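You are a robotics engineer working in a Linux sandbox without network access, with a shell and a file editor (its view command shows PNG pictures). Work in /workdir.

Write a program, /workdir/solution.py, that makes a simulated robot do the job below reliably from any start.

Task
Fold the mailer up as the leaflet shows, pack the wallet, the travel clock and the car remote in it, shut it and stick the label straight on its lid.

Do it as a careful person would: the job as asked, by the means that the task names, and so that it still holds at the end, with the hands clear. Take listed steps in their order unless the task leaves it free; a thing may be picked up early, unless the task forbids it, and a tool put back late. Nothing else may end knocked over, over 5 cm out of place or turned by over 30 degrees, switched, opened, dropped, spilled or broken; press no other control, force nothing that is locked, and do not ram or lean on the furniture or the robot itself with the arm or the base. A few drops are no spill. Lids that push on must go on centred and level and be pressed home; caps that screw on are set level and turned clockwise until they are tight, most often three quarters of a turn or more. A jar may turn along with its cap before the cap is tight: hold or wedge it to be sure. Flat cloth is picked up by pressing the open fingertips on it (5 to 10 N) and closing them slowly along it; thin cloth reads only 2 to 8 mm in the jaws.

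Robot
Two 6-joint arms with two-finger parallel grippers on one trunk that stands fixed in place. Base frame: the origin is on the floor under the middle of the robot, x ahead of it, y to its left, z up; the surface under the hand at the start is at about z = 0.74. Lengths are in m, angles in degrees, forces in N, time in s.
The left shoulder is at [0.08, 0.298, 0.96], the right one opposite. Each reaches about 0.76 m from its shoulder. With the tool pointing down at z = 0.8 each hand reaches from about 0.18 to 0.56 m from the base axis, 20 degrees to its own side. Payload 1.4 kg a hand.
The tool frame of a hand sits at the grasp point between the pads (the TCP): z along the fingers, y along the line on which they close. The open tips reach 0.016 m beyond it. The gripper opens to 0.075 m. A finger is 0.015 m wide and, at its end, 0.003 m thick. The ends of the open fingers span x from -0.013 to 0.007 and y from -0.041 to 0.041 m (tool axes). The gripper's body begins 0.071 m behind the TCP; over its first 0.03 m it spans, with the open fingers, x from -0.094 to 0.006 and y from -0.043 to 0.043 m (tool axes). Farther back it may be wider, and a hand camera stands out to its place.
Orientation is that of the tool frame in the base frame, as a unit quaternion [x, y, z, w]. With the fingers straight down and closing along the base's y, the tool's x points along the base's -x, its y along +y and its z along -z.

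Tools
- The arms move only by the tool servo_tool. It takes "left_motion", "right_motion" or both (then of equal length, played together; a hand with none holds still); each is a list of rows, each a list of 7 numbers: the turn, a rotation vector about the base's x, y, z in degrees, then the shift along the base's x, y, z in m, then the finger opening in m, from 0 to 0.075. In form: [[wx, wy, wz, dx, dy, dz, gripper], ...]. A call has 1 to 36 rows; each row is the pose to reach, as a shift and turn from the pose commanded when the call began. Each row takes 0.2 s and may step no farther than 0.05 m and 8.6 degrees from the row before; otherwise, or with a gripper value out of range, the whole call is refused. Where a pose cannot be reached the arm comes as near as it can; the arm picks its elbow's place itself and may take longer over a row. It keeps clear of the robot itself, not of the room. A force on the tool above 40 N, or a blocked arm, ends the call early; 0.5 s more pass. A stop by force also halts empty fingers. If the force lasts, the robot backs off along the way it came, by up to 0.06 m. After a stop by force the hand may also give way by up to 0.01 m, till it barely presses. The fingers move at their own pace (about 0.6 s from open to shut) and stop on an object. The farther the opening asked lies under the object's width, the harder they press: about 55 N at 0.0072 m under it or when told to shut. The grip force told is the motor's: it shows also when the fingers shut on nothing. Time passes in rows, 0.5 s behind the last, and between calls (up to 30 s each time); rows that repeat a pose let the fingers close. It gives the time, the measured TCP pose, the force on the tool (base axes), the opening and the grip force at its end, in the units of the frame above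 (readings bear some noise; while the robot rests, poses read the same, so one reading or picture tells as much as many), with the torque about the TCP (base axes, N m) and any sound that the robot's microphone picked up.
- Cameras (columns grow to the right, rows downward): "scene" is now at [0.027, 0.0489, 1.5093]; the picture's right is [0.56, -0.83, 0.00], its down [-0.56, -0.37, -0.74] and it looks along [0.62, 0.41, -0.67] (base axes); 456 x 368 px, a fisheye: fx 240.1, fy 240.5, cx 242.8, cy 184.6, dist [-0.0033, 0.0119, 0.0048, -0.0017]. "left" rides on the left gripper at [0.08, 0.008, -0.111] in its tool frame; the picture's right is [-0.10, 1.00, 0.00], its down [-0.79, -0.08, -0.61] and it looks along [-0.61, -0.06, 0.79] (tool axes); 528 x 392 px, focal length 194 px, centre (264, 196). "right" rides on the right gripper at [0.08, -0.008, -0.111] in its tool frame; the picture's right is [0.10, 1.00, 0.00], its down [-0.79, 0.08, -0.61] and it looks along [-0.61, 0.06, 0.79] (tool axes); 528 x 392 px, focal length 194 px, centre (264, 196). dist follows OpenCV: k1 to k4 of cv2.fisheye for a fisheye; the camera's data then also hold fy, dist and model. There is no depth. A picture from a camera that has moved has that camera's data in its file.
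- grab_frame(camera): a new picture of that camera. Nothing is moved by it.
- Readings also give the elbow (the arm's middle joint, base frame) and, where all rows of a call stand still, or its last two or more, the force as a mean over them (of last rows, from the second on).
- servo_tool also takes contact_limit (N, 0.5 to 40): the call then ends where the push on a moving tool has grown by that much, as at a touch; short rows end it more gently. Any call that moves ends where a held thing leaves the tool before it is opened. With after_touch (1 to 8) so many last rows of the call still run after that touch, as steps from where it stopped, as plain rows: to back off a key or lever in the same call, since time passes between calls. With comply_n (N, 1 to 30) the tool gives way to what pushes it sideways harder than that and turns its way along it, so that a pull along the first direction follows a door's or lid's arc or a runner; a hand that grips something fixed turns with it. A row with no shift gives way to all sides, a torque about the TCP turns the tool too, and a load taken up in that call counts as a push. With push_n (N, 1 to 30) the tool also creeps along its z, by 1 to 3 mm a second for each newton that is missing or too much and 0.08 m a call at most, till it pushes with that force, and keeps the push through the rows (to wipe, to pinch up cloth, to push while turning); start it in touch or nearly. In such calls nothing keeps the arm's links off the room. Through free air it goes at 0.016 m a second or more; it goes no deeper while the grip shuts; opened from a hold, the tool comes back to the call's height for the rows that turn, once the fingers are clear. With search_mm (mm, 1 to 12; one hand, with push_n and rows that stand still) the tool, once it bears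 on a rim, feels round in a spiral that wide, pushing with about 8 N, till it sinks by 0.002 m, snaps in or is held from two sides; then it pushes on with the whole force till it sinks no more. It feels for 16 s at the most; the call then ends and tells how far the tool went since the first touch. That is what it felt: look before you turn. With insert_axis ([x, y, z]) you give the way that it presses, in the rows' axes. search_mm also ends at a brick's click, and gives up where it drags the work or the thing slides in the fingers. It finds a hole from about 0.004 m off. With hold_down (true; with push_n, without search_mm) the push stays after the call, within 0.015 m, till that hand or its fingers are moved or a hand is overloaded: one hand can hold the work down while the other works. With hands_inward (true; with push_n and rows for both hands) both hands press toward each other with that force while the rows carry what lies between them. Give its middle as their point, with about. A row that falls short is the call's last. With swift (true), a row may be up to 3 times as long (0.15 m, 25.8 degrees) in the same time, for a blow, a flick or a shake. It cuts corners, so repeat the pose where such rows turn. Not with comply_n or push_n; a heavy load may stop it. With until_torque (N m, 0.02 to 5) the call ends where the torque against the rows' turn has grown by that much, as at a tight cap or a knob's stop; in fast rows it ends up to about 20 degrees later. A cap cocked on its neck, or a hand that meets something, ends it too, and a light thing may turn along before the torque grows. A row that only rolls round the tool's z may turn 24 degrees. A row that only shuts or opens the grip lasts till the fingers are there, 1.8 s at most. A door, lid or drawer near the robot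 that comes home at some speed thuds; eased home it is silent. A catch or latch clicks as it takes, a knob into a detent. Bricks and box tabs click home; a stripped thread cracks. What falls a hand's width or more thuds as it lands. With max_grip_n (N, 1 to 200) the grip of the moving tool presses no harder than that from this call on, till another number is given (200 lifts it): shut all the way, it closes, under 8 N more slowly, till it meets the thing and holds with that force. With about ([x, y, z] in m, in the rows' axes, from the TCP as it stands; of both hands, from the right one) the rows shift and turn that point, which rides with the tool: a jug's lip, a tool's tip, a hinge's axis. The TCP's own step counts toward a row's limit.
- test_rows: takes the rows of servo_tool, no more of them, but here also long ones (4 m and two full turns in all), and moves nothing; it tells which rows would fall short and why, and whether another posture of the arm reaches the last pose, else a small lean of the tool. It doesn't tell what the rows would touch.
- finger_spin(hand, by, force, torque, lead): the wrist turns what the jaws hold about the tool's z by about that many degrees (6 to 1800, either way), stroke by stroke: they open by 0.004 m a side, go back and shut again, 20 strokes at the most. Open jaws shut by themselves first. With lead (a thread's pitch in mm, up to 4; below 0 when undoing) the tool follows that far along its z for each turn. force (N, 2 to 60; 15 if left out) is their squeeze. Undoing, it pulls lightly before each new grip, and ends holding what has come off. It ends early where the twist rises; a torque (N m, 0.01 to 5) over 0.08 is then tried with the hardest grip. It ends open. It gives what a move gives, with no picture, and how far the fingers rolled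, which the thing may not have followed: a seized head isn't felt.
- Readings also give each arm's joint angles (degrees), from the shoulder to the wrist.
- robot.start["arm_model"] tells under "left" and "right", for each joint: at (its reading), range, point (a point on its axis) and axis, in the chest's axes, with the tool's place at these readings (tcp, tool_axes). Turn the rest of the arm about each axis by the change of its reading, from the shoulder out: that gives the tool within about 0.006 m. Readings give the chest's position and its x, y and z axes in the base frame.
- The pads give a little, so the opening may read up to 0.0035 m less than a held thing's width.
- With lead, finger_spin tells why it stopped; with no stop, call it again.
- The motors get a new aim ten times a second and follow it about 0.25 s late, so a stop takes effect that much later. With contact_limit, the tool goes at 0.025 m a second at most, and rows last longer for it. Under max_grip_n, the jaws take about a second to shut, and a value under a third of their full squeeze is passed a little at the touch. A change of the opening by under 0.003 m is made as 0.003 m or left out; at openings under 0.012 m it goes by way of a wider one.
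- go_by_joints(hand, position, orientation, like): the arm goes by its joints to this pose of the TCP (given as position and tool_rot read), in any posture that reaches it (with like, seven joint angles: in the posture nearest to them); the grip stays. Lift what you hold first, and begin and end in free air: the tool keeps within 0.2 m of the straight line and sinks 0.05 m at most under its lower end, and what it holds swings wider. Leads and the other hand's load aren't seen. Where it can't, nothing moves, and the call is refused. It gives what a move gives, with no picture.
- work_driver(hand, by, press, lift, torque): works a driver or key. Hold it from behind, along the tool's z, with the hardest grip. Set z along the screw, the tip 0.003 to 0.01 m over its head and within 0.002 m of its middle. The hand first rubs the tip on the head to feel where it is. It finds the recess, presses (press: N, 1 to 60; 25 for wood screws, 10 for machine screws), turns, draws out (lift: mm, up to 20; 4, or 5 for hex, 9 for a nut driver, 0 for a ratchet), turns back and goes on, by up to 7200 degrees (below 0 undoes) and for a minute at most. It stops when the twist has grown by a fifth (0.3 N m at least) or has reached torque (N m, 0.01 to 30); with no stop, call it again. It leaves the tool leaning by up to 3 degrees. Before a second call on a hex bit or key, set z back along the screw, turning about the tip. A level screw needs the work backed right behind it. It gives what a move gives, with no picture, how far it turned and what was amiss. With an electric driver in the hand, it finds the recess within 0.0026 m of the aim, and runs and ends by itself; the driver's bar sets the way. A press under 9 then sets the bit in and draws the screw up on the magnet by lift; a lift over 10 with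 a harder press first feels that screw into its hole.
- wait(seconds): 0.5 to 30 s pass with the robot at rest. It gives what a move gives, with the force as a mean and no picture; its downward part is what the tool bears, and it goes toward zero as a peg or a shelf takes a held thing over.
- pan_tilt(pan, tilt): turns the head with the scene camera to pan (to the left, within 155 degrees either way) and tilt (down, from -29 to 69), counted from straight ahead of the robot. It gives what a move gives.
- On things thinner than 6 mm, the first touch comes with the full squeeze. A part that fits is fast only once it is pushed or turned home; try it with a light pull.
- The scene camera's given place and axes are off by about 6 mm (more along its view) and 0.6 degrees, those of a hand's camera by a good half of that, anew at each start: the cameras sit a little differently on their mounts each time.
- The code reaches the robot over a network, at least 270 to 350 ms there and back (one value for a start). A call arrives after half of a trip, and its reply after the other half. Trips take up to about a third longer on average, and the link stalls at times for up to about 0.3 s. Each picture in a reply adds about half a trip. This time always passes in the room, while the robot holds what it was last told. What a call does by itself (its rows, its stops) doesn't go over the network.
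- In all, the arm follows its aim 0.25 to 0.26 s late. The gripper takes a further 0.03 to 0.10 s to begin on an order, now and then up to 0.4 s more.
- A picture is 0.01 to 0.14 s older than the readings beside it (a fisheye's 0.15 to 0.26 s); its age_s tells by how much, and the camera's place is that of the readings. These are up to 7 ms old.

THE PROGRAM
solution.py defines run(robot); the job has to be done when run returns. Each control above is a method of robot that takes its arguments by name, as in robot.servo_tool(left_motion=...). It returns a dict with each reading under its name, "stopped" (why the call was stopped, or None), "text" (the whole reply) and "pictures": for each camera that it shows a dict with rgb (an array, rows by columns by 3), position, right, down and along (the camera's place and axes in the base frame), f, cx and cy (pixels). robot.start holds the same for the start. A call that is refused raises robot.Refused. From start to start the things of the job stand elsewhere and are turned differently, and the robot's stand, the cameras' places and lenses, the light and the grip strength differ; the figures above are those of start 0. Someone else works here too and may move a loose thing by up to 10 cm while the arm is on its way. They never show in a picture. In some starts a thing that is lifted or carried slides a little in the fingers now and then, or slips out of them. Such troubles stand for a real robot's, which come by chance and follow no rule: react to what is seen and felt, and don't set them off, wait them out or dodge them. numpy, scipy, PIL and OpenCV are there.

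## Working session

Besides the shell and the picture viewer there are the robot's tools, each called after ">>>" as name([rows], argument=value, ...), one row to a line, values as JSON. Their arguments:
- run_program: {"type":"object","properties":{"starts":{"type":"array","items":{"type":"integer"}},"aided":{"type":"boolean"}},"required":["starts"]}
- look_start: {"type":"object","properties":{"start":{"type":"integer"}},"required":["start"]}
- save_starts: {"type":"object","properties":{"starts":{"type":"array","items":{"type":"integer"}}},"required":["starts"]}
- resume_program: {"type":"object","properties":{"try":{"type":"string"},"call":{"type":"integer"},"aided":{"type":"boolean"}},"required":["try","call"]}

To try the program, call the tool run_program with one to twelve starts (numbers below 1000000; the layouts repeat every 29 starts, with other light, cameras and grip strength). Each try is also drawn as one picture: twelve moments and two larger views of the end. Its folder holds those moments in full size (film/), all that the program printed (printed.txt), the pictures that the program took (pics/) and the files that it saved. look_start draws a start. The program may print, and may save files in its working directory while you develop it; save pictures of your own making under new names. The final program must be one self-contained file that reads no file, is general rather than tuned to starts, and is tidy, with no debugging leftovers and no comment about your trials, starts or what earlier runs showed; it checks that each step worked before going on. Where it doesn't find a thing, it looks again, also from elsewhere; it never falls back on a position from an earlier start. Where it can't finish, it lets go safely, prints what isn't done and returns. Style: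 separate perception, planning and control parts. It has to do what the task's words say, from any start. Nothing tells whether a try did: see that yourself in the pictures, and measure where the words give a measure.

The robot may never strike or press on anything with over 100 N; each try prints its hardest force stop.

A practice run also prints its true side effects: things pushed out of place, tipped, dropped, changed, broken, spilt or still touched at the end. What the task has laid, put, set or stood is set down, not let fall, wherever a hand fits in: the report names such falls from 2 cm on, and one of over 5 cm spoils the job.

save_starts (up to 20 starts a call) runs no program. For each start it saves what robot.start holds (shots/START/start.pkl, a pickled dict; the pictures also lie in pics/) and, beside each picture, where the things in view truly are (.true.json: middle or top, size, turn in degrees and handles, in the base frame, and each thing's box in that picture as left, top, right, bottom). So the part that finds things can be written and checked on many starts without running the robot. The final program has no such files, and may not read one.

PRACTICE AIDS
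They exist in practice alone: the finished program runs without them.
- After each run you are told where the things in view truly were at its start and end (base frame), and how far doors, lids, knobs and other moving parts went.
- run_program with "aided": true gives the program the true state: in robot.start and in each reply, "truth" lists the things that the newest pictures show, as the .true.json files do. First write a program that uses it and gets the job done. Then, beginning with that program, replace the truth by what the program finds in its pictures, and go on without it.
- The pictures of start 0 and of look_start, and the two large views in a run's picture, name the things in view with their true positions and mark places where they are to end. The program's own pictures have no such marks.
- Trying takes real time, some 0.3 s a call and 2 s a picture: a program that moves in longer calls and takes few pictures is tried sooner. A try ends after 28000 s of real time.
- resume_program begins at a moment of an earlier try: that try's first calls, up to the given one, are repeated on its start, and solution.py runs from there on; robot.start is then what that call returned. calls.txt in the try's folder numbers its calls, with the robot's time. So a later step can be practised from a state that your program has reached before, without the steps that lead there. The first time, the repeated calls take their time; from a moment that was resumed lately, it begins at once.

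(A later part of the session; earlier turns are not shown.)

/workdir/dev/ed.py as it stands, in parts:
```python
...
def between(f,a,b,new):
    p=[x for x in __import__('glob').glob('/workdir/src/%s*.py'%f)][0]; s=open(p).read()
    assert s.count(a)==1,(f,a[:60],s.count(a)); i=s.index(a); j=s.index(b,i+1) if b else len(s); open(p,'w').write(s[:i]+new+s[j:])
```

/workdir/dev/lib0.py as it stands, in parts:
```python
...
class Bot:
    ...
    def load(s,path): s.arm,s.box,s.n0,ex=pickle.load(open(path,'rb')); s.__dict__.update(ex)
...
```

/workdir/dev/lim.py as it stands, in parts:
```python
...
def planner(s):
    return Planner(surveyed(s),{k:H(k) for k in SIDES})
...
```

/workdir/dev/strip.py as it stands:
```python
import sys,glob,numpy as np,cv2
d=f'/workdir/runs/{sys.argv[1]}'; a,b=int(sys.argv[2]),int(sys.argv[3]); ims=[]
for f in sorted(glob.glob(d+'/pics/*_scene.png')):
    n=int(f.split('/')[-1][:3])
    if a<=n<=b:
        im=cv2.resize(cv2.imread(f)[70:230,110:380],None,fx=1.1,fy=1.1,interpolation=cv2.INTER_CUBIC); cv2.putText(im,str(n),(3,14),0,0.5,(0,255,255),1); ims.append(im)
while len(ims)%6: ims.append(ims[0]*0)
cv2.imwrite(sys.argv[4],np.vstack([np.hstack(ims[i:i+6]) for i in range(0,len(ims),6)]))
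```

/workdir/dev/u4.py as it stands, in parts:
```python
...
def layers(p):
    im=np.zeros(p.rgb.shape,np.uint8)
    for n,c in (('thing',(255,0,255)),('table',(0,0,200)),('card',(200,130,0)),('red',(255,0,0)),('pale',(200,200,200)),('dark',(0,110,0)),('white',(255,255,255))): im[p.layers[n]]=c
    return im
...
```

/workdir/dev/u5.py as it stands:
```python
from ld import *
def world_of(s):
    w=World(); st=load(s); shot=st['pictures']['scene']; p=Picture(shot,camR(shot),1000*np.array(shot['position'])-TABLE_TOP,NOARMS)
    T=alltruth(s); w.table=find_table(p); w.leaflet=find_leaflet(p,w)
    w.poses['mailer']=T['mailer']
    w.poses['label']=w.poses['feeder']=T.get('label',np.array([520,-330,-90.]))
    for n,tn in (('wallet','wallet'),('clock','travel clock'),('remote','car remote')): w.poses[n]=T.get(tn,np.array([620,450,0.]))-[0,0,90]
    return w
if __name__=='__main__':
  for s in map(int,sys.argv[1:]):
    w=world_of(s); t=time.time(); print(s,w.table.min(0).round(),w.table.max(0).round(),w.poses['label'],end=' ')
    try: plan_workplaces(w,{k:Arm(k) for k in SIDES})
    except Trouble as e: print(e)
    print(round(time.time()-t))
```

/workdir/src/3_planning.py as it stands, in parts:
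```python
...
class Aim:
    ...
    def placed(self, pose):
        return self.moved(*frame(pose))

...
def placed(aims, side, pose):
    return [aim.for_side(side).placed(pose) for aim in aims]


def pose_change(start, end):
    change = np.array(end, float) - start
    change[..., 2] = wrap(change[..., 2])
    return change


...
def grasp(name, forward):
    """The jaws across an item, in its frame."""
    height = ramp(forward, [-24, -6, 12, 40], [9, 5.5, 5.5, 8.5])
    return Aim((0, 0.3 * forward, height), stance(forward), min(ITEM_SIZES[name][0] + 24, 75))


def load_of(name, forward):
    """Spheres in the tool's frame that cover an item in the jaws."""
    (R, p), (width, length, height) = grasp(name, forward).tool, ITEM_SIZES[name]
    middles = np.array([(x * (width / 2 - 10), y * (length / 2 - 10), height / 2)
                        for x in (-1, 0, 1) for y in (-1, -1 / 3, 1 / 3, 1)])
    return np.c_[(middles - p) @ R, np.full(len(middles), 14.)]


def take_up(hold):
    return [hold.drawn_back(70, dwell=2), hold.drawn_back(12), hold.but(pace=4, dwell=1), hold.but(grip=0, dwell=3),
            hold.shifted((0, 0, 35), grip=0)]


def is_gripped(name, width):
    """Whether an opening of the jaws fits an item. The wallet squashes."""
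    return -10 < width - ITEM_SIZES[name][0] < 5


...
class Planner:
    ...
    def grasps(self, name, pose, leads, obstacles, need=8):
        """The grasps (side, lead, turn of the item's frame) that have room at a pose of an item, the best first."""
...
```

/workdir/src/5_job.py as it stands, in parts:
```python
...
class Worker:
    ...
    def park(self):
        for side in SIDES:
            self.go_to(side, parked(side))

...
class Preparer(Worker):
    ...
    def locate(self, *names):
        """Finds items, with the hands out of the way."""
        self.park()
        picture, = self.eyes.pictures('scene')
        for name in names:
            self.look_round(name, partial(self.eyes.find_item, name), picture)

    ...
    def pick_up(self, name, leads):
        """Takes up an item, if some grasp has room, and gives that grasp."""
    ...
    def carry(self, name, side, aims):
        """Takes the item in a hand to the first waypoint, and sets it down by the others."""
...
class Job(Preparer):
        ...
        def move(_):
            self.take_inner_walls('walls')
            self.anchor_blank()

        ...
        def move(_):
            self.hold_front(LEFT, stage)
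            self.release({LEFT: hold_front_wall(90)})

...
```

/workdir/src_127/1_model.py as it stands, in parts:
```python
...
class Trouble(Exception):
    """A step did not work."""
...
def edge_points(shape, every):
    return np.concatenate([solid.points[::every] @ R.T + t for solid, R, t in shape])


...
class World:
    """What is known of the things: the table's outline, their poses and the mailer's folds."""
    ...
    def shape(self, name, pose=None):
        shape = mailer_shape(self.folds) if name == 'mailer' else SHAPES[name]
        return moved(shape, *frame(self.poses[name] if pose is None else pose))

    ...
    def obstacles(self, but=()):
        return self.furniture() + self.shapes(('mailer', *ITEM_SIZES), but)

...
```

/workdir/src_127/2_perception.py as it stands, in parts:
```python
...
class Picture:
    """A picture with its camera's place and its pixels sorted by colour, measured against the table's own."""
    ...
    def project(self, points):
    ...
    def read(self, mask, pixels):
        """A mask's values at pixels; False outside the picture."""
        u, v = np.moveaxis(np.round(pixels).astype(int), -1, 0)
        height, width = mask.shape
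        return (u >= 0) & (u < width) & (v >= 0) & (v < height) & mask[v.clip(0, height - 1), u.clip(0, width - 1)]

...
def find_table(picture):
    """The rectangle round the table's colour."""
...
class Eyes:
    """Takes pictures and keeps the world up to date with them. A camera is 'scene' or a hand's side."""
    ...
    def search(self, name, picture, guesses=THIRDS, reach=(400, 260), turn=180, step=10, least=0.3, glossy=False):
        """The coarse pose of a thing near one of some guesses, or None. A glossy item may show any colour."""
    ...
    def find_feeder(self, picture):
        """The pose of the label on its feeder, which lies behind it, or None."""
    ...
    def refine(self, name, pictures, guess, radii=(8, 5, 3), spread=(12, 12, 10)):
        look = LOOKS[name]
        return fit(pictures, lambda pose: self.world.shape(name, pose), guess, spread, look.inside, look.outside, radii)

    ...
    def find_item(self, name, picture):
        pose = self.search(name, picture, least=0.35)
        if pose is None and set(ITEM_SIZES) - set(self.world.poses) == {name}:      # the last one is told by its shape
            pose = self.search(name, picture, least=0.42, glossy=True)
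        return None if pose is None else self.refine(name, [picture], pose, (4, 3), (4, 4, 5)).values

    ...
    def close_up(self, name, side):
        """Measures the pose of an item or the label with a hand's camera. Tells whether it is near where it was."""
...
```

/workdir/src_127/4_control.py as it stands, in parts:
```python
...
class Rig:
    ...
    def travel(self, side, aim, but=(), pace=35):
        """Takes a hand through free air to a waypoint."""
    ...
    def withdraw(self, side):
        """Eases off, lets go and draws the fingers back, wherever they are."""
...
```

View /workdir/v/a.png

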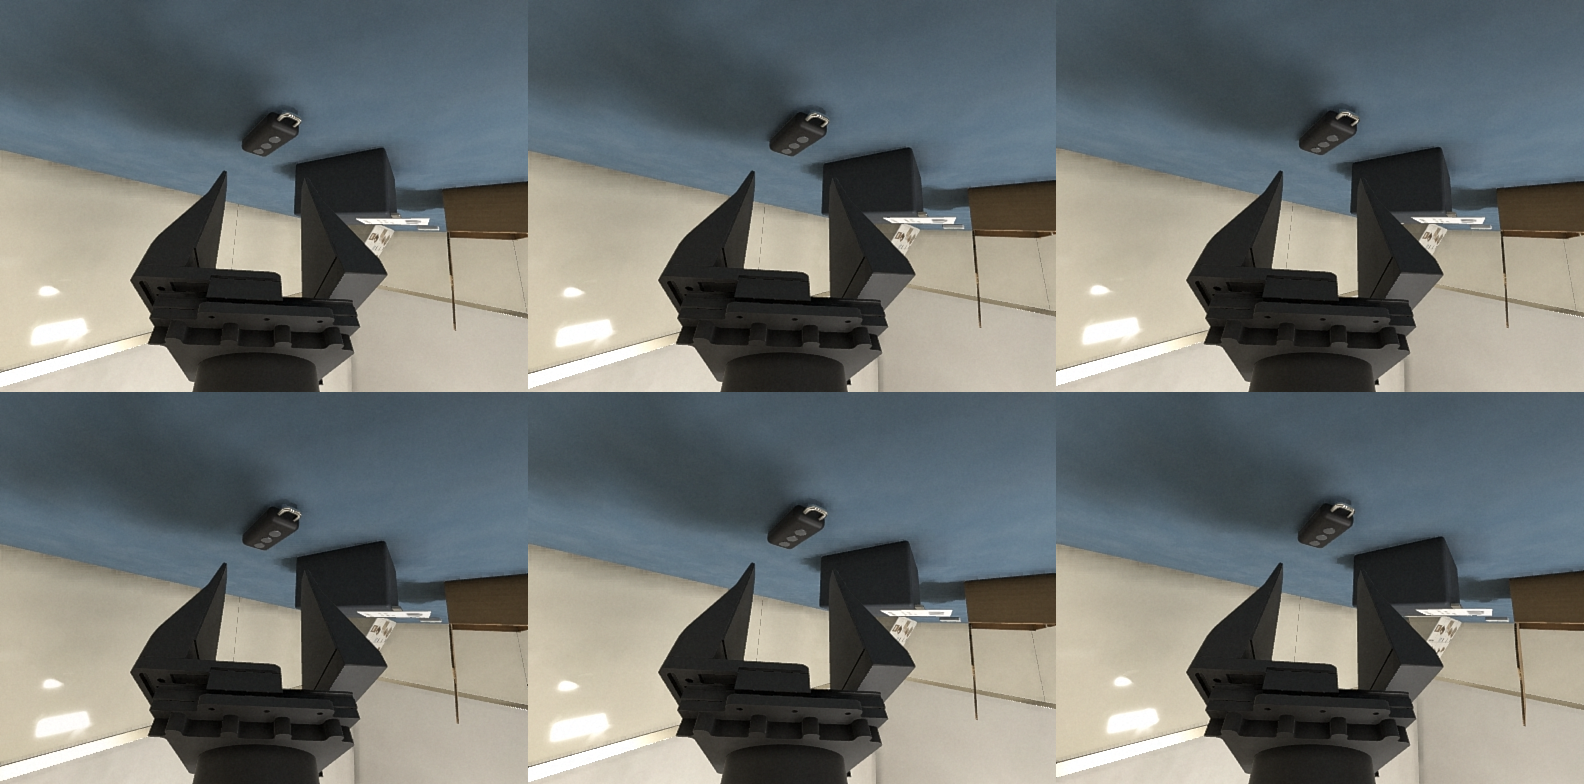

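```bash
cd /workdir; cat > dev/q99.py <<'E'
import sys,json,cv2,numpy as np
sys.path.insert(0,'/workdir'); import solution as S
d='/workdir/runs/129_start99/pics/'
def pic(n):
    j=json.load(open(d+n+'.json')); j['rgb']=cv2.imread(d+n+'.png')[...,::-1]
    u,_,v=np.linalg.svd(np.array([j['right'],j['down'],j['along']]).T)
    return S.Picture(j,u@v,1000*np.array(j['position'])-S.TABLE_TOP,[np.zeros((0,3)),np.zeros(0)])
w=S.World(); e=S.Eyes(None,w); p=pic('407_scene'); w.table=S.find_table(p); w.poses['label']=w.poses['feeder']=e.find_feeder(p)
for s,h in ((407,409),(411,413),(415,417),(419,421),(423,425),(435,437)):
    p=pic(f'{s}_scene'); c=e.search('remote',p,least=0.35); f=e.find_item('remote',p)
    q=pic(f'{h}_right'); g=e.search('remote',q,[f],(130,130),90,5,0.4); g=e.refine('remote',[q],g,(7,4,3),(5,5,5)).values
    print(s,'coarse',c.round(),'scene',f.round(),'hand (uncalibrated)',g.round())
cv2.imwrite('/workdir/v/a.png',cv2.resize(cv2.imread(d+'407_scene.png')[125:185,280:380],None,fx=8,fy=8,interpolation=cv2.INTER_CUBIC))
E
python dev/q99.py
```

```text
Traceback (most recent call last):
  File "/workdir/dev/q99.py", line 11, in <module>
    q=pic(f'{h}_right'); g=e.search('remote',q,[f],(130,130),90,5,0.4); g=e.refine('remote',[q],g,(7,4,3),(5,5,5)).values
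                                                                          ~~~~~~~~^^^^^^^^^^^^^^^^^^^^^^^^^^^^^^^^
  File "/workdir/solution.py", line 738, in refine
    return fit(pictures, lambda pose: self.world.shape(name, pose), guess, spread, look.inside, look.outside, radii)
  File "/workdir/solution.py", line 551, in fit
    shape = shape_of(values)
  File "/workdir/solution.py", line 738, in <lambda>
    return fit(pictures, lambda pose: self.world.shape(name, pose), guess, spread, look.inside, look.outside, radii)
                                      ~~~~~~~~~~~~~~~~^^^^^^^^^^^^
  File "/workdir/solution.py", line 325, in shape
    return moved(shape, *frame(self.poses[name] if pose is None else pose))
                         ~~~~~^^^^^^^^^^^^^^^^^^^^^^^^^^^^^^^^^^^^^^^^^^^^
  File "/workdir/solution.py", line 85, in frame
    return rot(Z, pose[..., 2]), pose * [1, 1, 0]
                  ~~~~^^^^^^^^
IndexError: too many indices for array: array is 0-dimensional, but 1 were indexed
```

View /workdir/v/a.png

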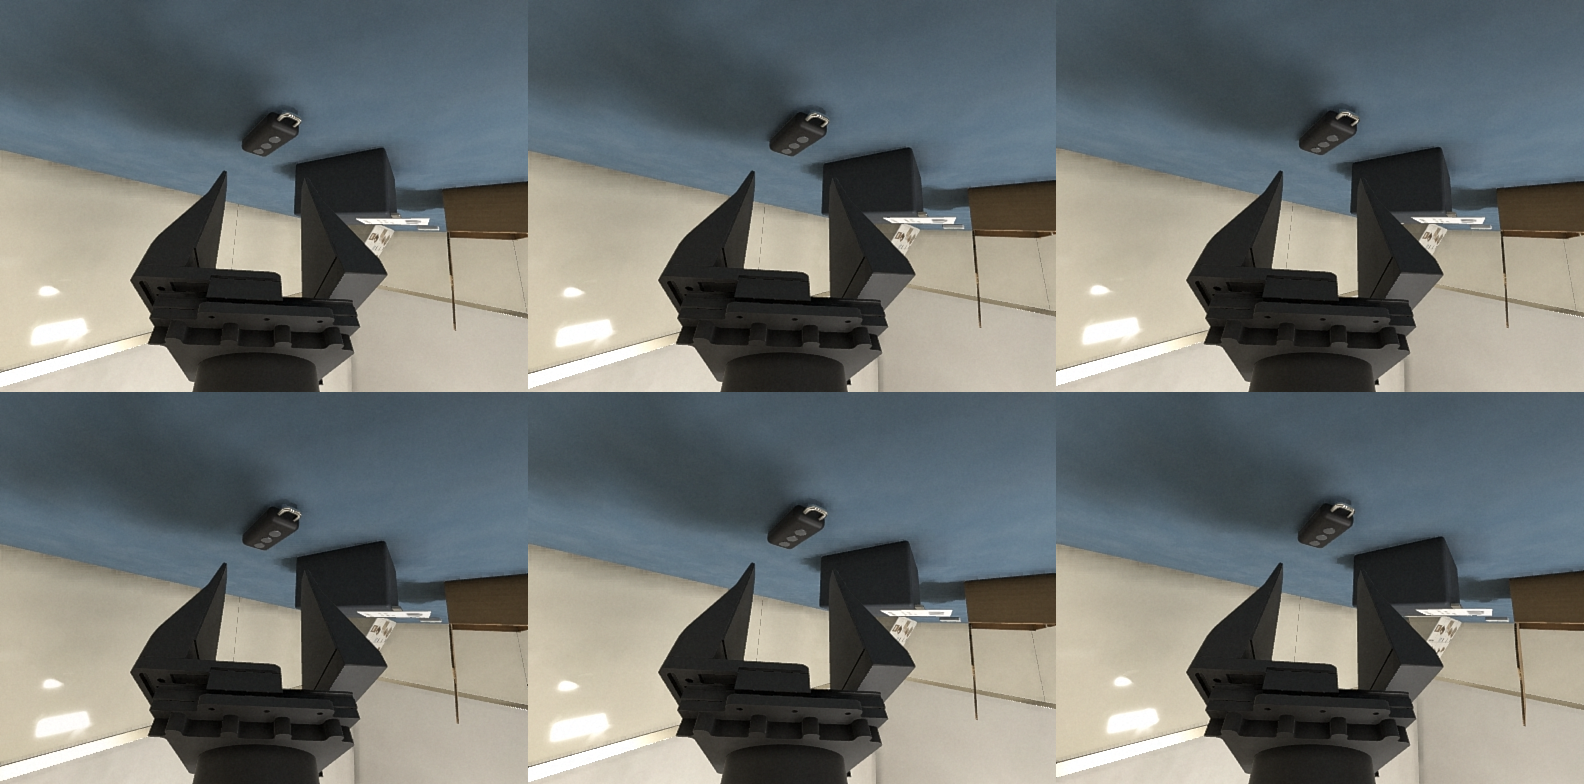

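```bash
cd /workdir; cat > dev/q99.py <<'E'
import sys,json,cv2,glob,numpy as np
sys.path.insert(0,'/workdir'); import solution as S
d='/workdir/runs/129_start99/pics/'
def pic(n,tint=None):
    j=json.load(open(d+n+'.json')); j['rgb']=cv2.imread(d+n+'.png')[...,::-1]
    u,_,v=np.linalg.svd(np.array([j['right'],j['down'],j['along']]).T)
    return S.Picture(j,u@v,1000*np.array(j['position'])-S.TABLE_TOP,[np.zeros((0,3)),np.zeros(0)],tint)
names=lambda c:[f.split('/')[-1][:-4] for f in sorted(glob.glob(d+f'*_{c}.png'))]
print(names('right')[:3],names('scene')[:3])
tr=pic(names('right')[1]).tint; ts=pic(names('scene')[1]).tint
w=S.World(); e=S.Eyes(None,w); p=pic('407_scene',ts); w.table=S.find_table(p); w.poses['label']=w.poses['feeder']=e.find_feeder(p)
om=S.match
def m(*a):
    r=om(*a); m.last=r; return r
S.match=m
ims=[]
for s,h in ((407,409),(411,413),(415,417),(419,421),(423,425),(435,437)):
    p=pic(f'{s}_scene',ts); c=e.search('remote',p,least=0.35); f=e.find_item('remote',p)
    q=pic(f'{h}_right',tr); g=e.search('remote',q,[f],(24,24),15,5,0.,glossy=True); sc=m.last[0]; r=e.refine('remote',[q],g,(7,4,3),(5,5,5)).values
    print(s,'coarse',c.round(),'scene',f.round(),'hand (uncalibrated)',g.round(),round(float(sc),2),r.round())
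    im=q.rgb.copy(); im[q.layers['thing']]=im[q.layers['thing']]*0.5+[100,0,0]
    for pose,col in ((f,(0,255,0)),(r,(255,255,0))):
        for u in q.project(S.edge_points(w.shape('remote',pose),1)): im[int(u[1]),int(u[0])]=col
    ims.append(cv2.resize(im[40:220,140:420].astype(np.uint8)[...,::-1],None,fx=2,fy=2,interpolation=cv2.INTER_NEAREST))
cv2.imwrite('/workdir/v/a.png',np.vstack([np.hstack(ims[:3]),np.hstack(ims[3:])]))
E
python dev/q99.py
```

```text
['000_right', '014_right', '017_right'] ['000_scene', '008_scene', '009_scene']
407 coarse [373. 797. -28.] scene [374. 799. -28.] hand (uncalibrated) [400. 859. -33.] 0.05 [400. 859. -33.]
411 coarse [ 595. -393.  -40.] scene [ 593. -393.  -46.] hand (uncalibrated) [ 597. -401.  -66.] 0.81 [ 598. -400.  -69.]
415 coarse [377. 797. -28.] scene [376. 802. -29.] hand (uncalibrated) [342. 862. -24.] 0.05 [342. 862. -24.]
419 coarse [377. 797. -28.] scene [375. 801. -29.] hand (uncalibrated) [416. 861. -49.] 0.05 [416. 861. -49.]
423 coarse [ 595. -393.  -40.] scene [ 593. -393.  -46.] hand (uncalibrated) [ 597. -401.  -63.] 0.79 [ 597. -400.  -68.]
435 coarse [377. 797. -28.] scene [377. 799. -29.] hand (uncalibrated) [366. 858. -29.] 0.04 [366. 858. -29.]
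```

View /workdir/v/a.png

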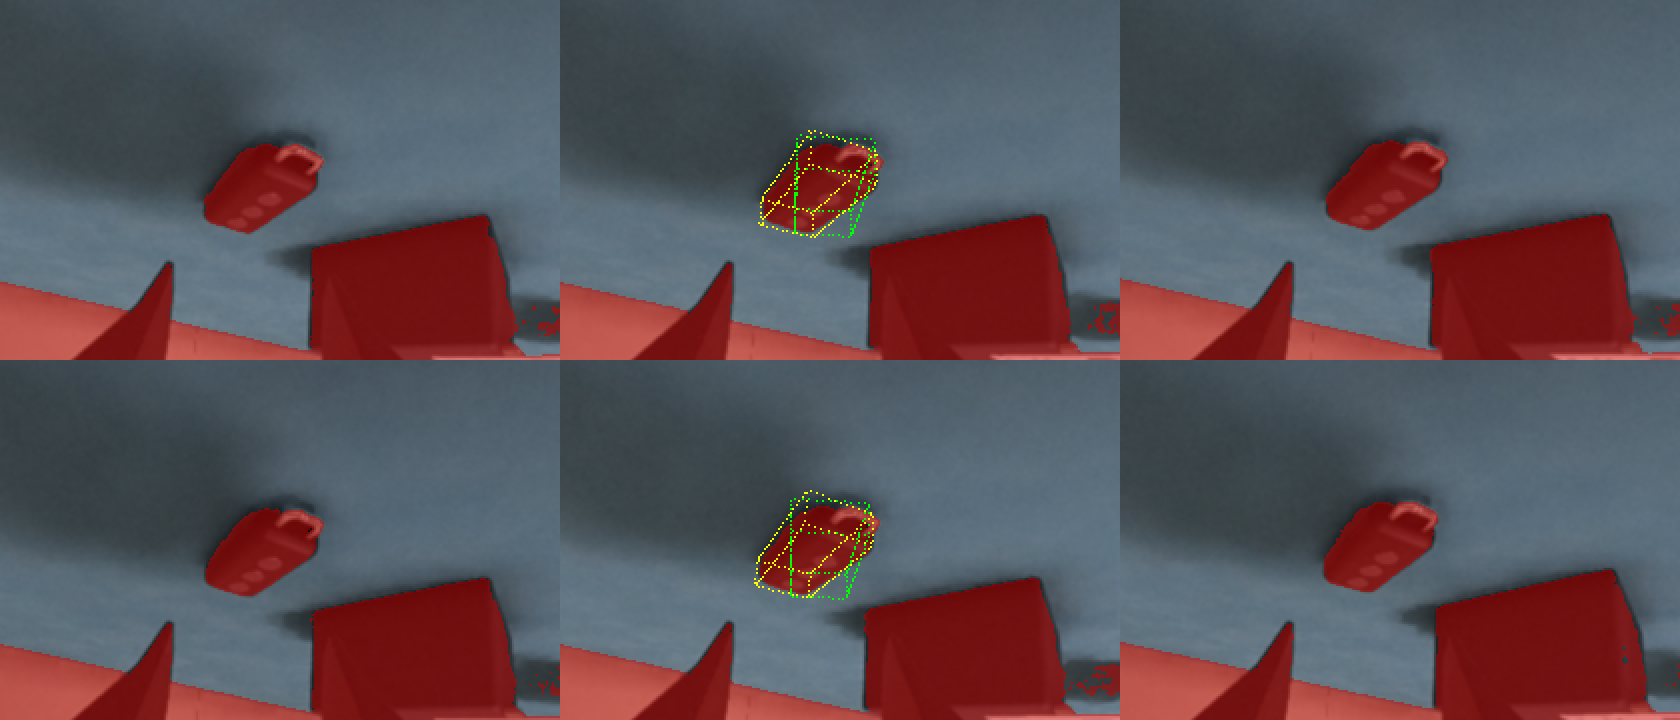

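```bash
cd /workdir; for s in 97 98 104; do echo == $s; grep go_by_joints runs/129_start$s/calls.txt | cut -d' ' -f1,2 | tr '\n' ';'; echo; done; python dev/strip.py 129_start104 225 480 v/s104.png
```

```text
== 97
1 0.9;2 1.9;285 767.5;291 794.1;357 992.6;359 997.6;405 1119.8;407 1125.6;
== 98
1 0.9;2 1.9;88 190.9;90 193.8;282 765.5;288 792.5;351 985.2;353 990.3;
== 104
1 0.9;2 1.9;263 716.5;273 760.7;275 764.1;304 876.2;306 879.8;370 1073.9;372 1079.0;406 1160.5;408 1166.3;
```

View /workdir/v/s104.png

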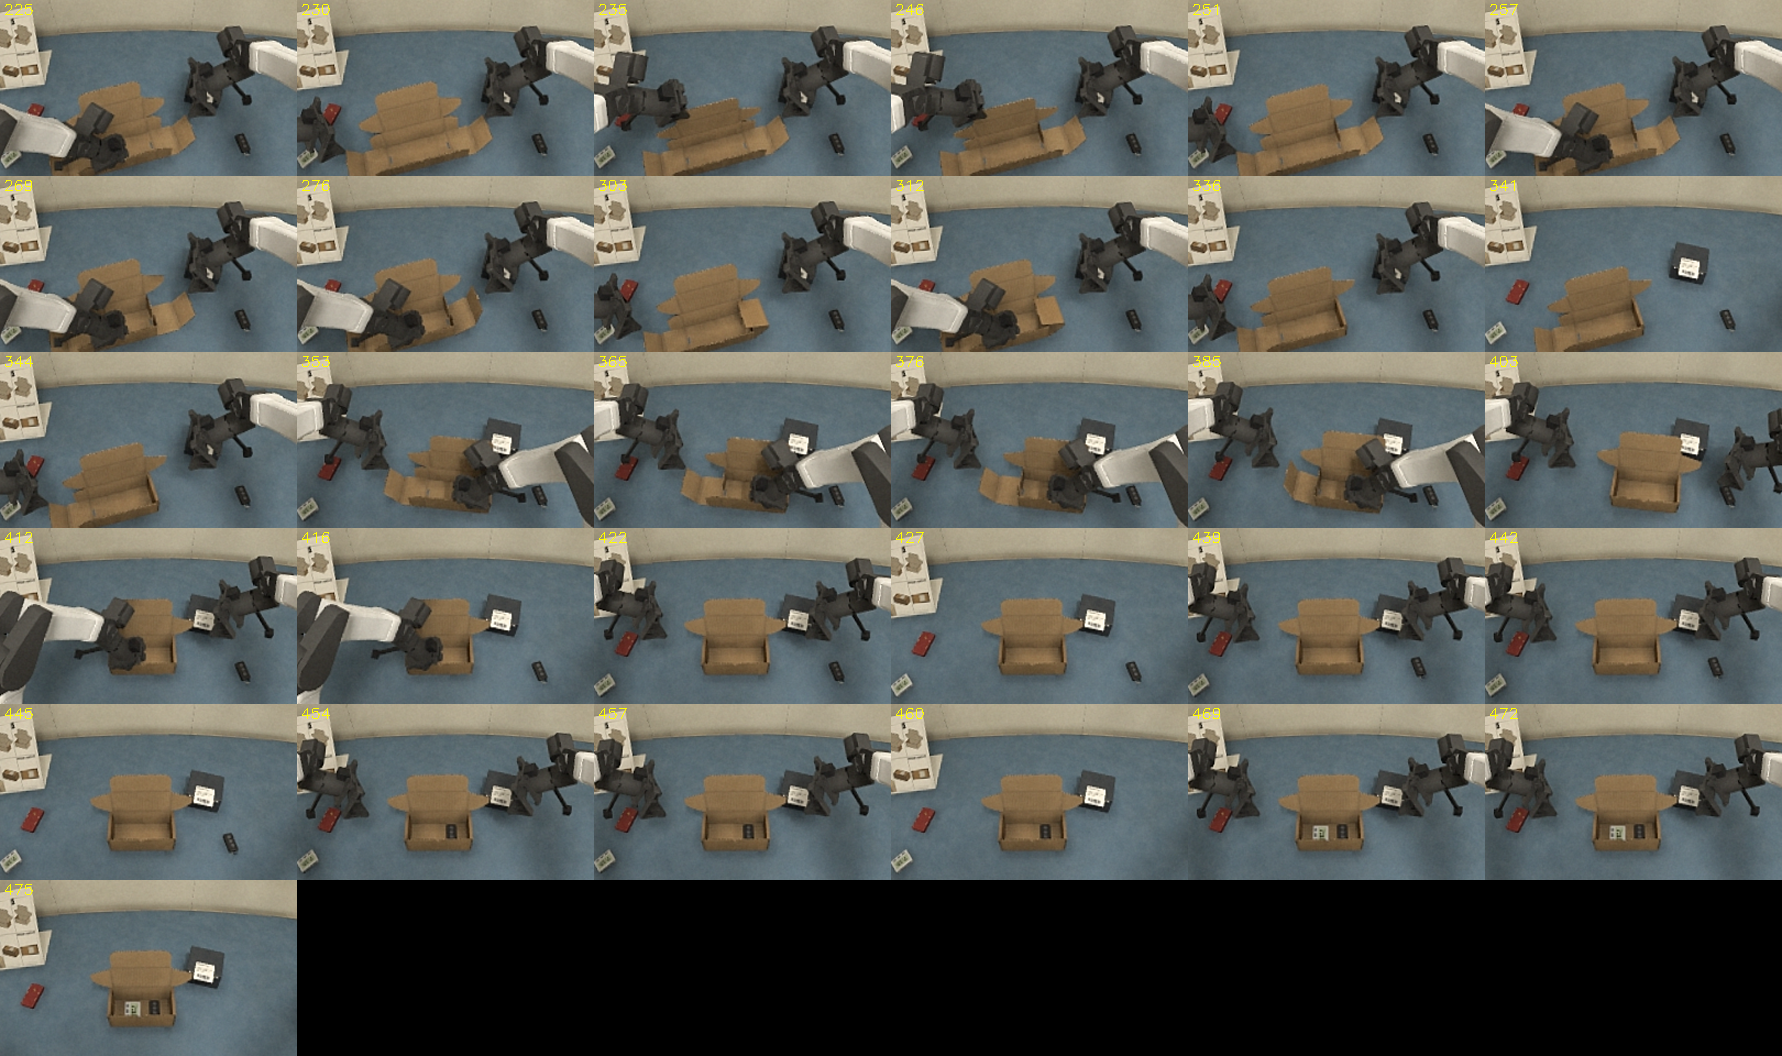

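```bash
cd /workdir; cp -r src src_129; python - <<'E'
exec(open('/workdir/dev/ed.py').read())
between(5,"    def pick_up(self, name, leads):","    def carry(",'''    def pick_up(self, name, leads):
        """Takes up an item, if some grasp has room, and gives that grasp."""
        self.locate(name)
        for _ in range(5):
            choices = self.planner.grasps(name, self.poses[name], leads, self.world.obstacles(but=(name,)))
            if not choices:
                return None
            side, lead, turn = choices[0]
            hand, planned = self.hands[side], self.poses[name]
            self.rig.travel(side, take_up(grasp(name, lead).placed(planned + [0, 0, turn]))[0])
            if self.eyes.close_up(name, side):
                if np.linalg.norm(pose_change(planned, self.poses[name]) * [1, 1, 2]) > 35:
                    self.park()             # the grasp is chosen anew, for what the nearer camera shows
                    continue
                *close, lift = take_up(grasp(name, lead).placed(self.poses[name] + [0, 0, turn]))
                self.rig.move({side: close})
                if is_gripped(name, hand.width):
                    hand.load = load_of(name, lead)
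                    self.rig.move({side: [lift]})
                    return side, lead, turn
                self.rig.withdraw(side)
            self.locate(name)
        raise Trouble(f'the {name} cannot be taken up')

''')
E
diff src_129/5_job.py src/5_job.py; cat dev/ed.py; awk 'length>120{print FILENAME": "FNR}' src/*.py
```

```text
183a184
>         self.locate(name)
185d185
<             self.locate(name)
191d190
<             self.go_to(-side, parked(-side))
193,203c192,203
<             seen = self.eyes.close_up(name, side)
<             if not seen or np.linalg.norm(pose_change(planned, self.poses[name]) * [1, 1, 2]) > 35:
<                 self.go_to(side, parked(side))
<                 continue
<             *close, lift = take_up(grasp(name, lead).placed(self.poses[name] + [0, 0, turn]))
<             self.rig.move({side: close})
<             if is_gripped(name, hand.width):
<                 hand.load = load_of(name, lead)
<                 self.rig.move({side: [lift]})
<                 return side, lead, turn
<             self.rig.withdraw(side)
---
>             if self.eyes.close_up(name, side):
>                 if np.linalg.norm(pose_change(planned, self.poses[name]) * [1, 1, 2]) > 35:
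>                     self.park()             # the grasp is chosen anew, for what the nearer camera shows
>                     continue
>                 *close, lift = take_up(grasp(name, lead).placed(self.poses[name] + [0, 0, turn]))
>                 self.rig.move({side: close})
>                 if is_gripped(name, hand.width):
>                     hand.load = load_of(name, lead)
>                     self.rig.move({side: [lift]})
>                     return side, lead, turn
>                 self.rig.withdraw(side)
>             self.locate(name)
def sub(f,a,b,n=1):
    p=[x for x in __import__('glob').glob('/workdir/src/%s*.py'%f)][0]; s=open(p).read()
    assert s.count(a)==n,(f,a[:60],s.count(a)); open(p,'w').write(s.replace(a,b))
def between(f,a,b,new):
    p=[x for x in __import__('glob').glob('/workdir/src/%s*.py'%f)][0]; s=open(p).read()
    assert s.count(a)==1,(f,a[:60],s.count(a)); i=s.index(a); j=s.index(b,i+1) if b else len(s); open(p,'w').write(s[:i]+new+s[j:])
```

```bash
cd /workdir; cat src/[0-9]*.py > solution.py; python -m py_compile solution.py; cat dev/mock.py | cut -c1-220
```

```text
from ld import *
from u5 import world_of
import traceback,os
def surveyed(s):
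    w=world_of(s); f=f'/workdir/dev/worlds/{s}.pkl'
    if os.path.exists(f):
        w.table,lf=pickle.load(open(f,'rb')); w.leaflet=[(Solid(o,0,270,50),R,t) for o,R,t in lf]
    else: w.leaflet=[]
    return w
class Fake:
    class Refused(Exception): pass
    def __init__(s,st):
        s.start={k:v for k,v in st.items() if k!='pictures'}; s.H={k:Hand(k) for k in SIDES}; s.t=0; s.job=None; s.n=0; s.worst={}
        for h in s.H.values(): h.read(st); h.g=75; h.obj=0
    def reply(s):
        r={'stopped':None}
        for k,h in s.H.items():
            R,p=h.pose; q=h.nominal.solve(R,p); r[h.name+'_tool_rot']=Rotation.from_matrix(R).as_quat(); r[h.name+'_position']=(p+TABLE_TOP)/1000
            r[h.name+'_joint angles']=np.insert(q*[k,1,1,1,k,k]+[0,0,0,0,90,0],2,0); r[h.name+'_width']=max(h.g,h.obj)/1000
        s.n+=1; return r
    def note(s,key,v):
        key=(s.stage,key); s.worst[key]=min(s.worst.get(key,1e9),v)
    def servo_tool(s,**k):
        n=len(next(iter(k.values()))); s.t+=0.2*n+0.9; B={}
        for side,h in s.H.items():
            m=np.array(k.get(h.name+'_motion',[[0]*6+[h.g/1000]]*n)); R=rotation(m[:,:3])@h.pose[0]; p=h.pose[1]+1000*m[:,3:6]
            q=h.nominal.solve(R,p); a=s.job.hands[side].arm; s.note('slack',h.nominal.slack(q).min()); qq=a.from_motors(q)
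            B[side]=[a.spheres(x,1000*g) for x,g in zip(qq,m[:,6])]; h.pose=R[-1],p[-1]; h.g=1000*m[-1,6]
            if h.name+'_motion' in k and 'label' in s.job.poses:
                M=np.array([b[0] for b in B[side]]); [s.note(f'F{i}{h.name[0]}',clearance(M,B[side][0][1],[o]).min()) for i,o in enumerate(s.job.world.furniture())]
        s.note('arms',min((cdist(a[0],b[0])-a[1][:,None]-b[1]).min() for a,b in zip(B[1],B[-1])))
        return s.reply()
    def go_by_joints(s,**k): s.t+=1; return s.reply()
    def pan_tilt(s,**k): s.t+=1; return s.reply()
    def wait(s,**k): s.t+=1; return s.reply()
NOISE=float(os.environ.get('NOISE',0))
EXPECT={'inner':47,'ear':85,'wing':84,'outer':35,'lid':90}
def dry(start,upto=99):
    r=Fake(load(start)); r.stage='init'; job=r.job=Job(r); w=surveyed(start); job.world.table=w.table; job.world.leaflet=w.leaflet; job.poses.update(w.poses); E=job.eyes; ev=[]
    job.survey=job.park; E.calibrate=lambda c:True; E.notice_shift=lambda:0; E.pictures=lambda *c:[None]*len(c); E.find_feeder=lambda p:job.poses['label']; rng=np.random.default_rng(start); E.find_item=lambda n,p:job.pos
    def close_up(n,side,*a):
        if n!='label' and r.H[side].g>5: r.H[side].obj=ITEM_SIZES[n][0]
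        return n!='label' or r.H[side].g>5
    E.close_up=close_up; E.sees_in_box=lambda n:bool(np.linalg.norm(r.last_drop-job.poses['mailer'][:2])<60); E.find_stuck_label=lambda p:np.r_[to_world(job.poses['mailer'],[15,0,0])[:2],job.poses['mailer'][2]]; r.last_d
    carry=job.carry
    def c2(n,side,aims): carry(n,side,aims); r.H[side].obj=0; r.last_drop=aims[2].point[:2]; ev.append(f'{n[:3]}>{aims[1].point[:2].round()}')
    job.carry=c2
    for fn in ('raking','drag_stroke'):
        def mk(f,fn):
            def g(*a): ev.append(fn[:4]); return f(*a)
            return g
        setattr(job.planner,fn,mk(getattr(job.planner,fn),fn))
    def track(p,scans,least):
        r.t+=1.5
        for n in scans: job.folds[n]=EXPECT.get(n.split()[-1]) or (35 if job.folds[n]<20 else 82)
        if job.folds['lid']<0: job.folds['lid']=-2
        return True
    E.track_mailer=track
    go=job.go_on
    def g2(pl):
        go(pl)
        if any(a.force[2]<-28 for v in pl.values() for a in v): job.rig.clicks+=1
    job.go_on=g2; T=[]
    for title,f in job.steps()[:upto]:
        r.stage=title; t0=time.process_time()
        try: f()
        except Exception as e:
            print(start,'FAIL',title,repr(e)); 
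            if not isinstance(e,Trouble): traceback.print_exc()
            break
        T.append(f'{r.t:.0f}/{time.process_time()-t0:.0f}')
    print(start,*T,'calls',r.n,*ev); print('   ',job.planner.pinch,{k:tuple(map(int,v)) for k,v in job.planner.places.items() if (v!=USUAL_PLACE).any()},{f'{a[:14]}:{b}':round(float(v)) for (a,b),v in r.worst.items() if 
    return job
if __name__=='__main__':
    for s in map(int,sys.argv[1:]): dry(s)
```

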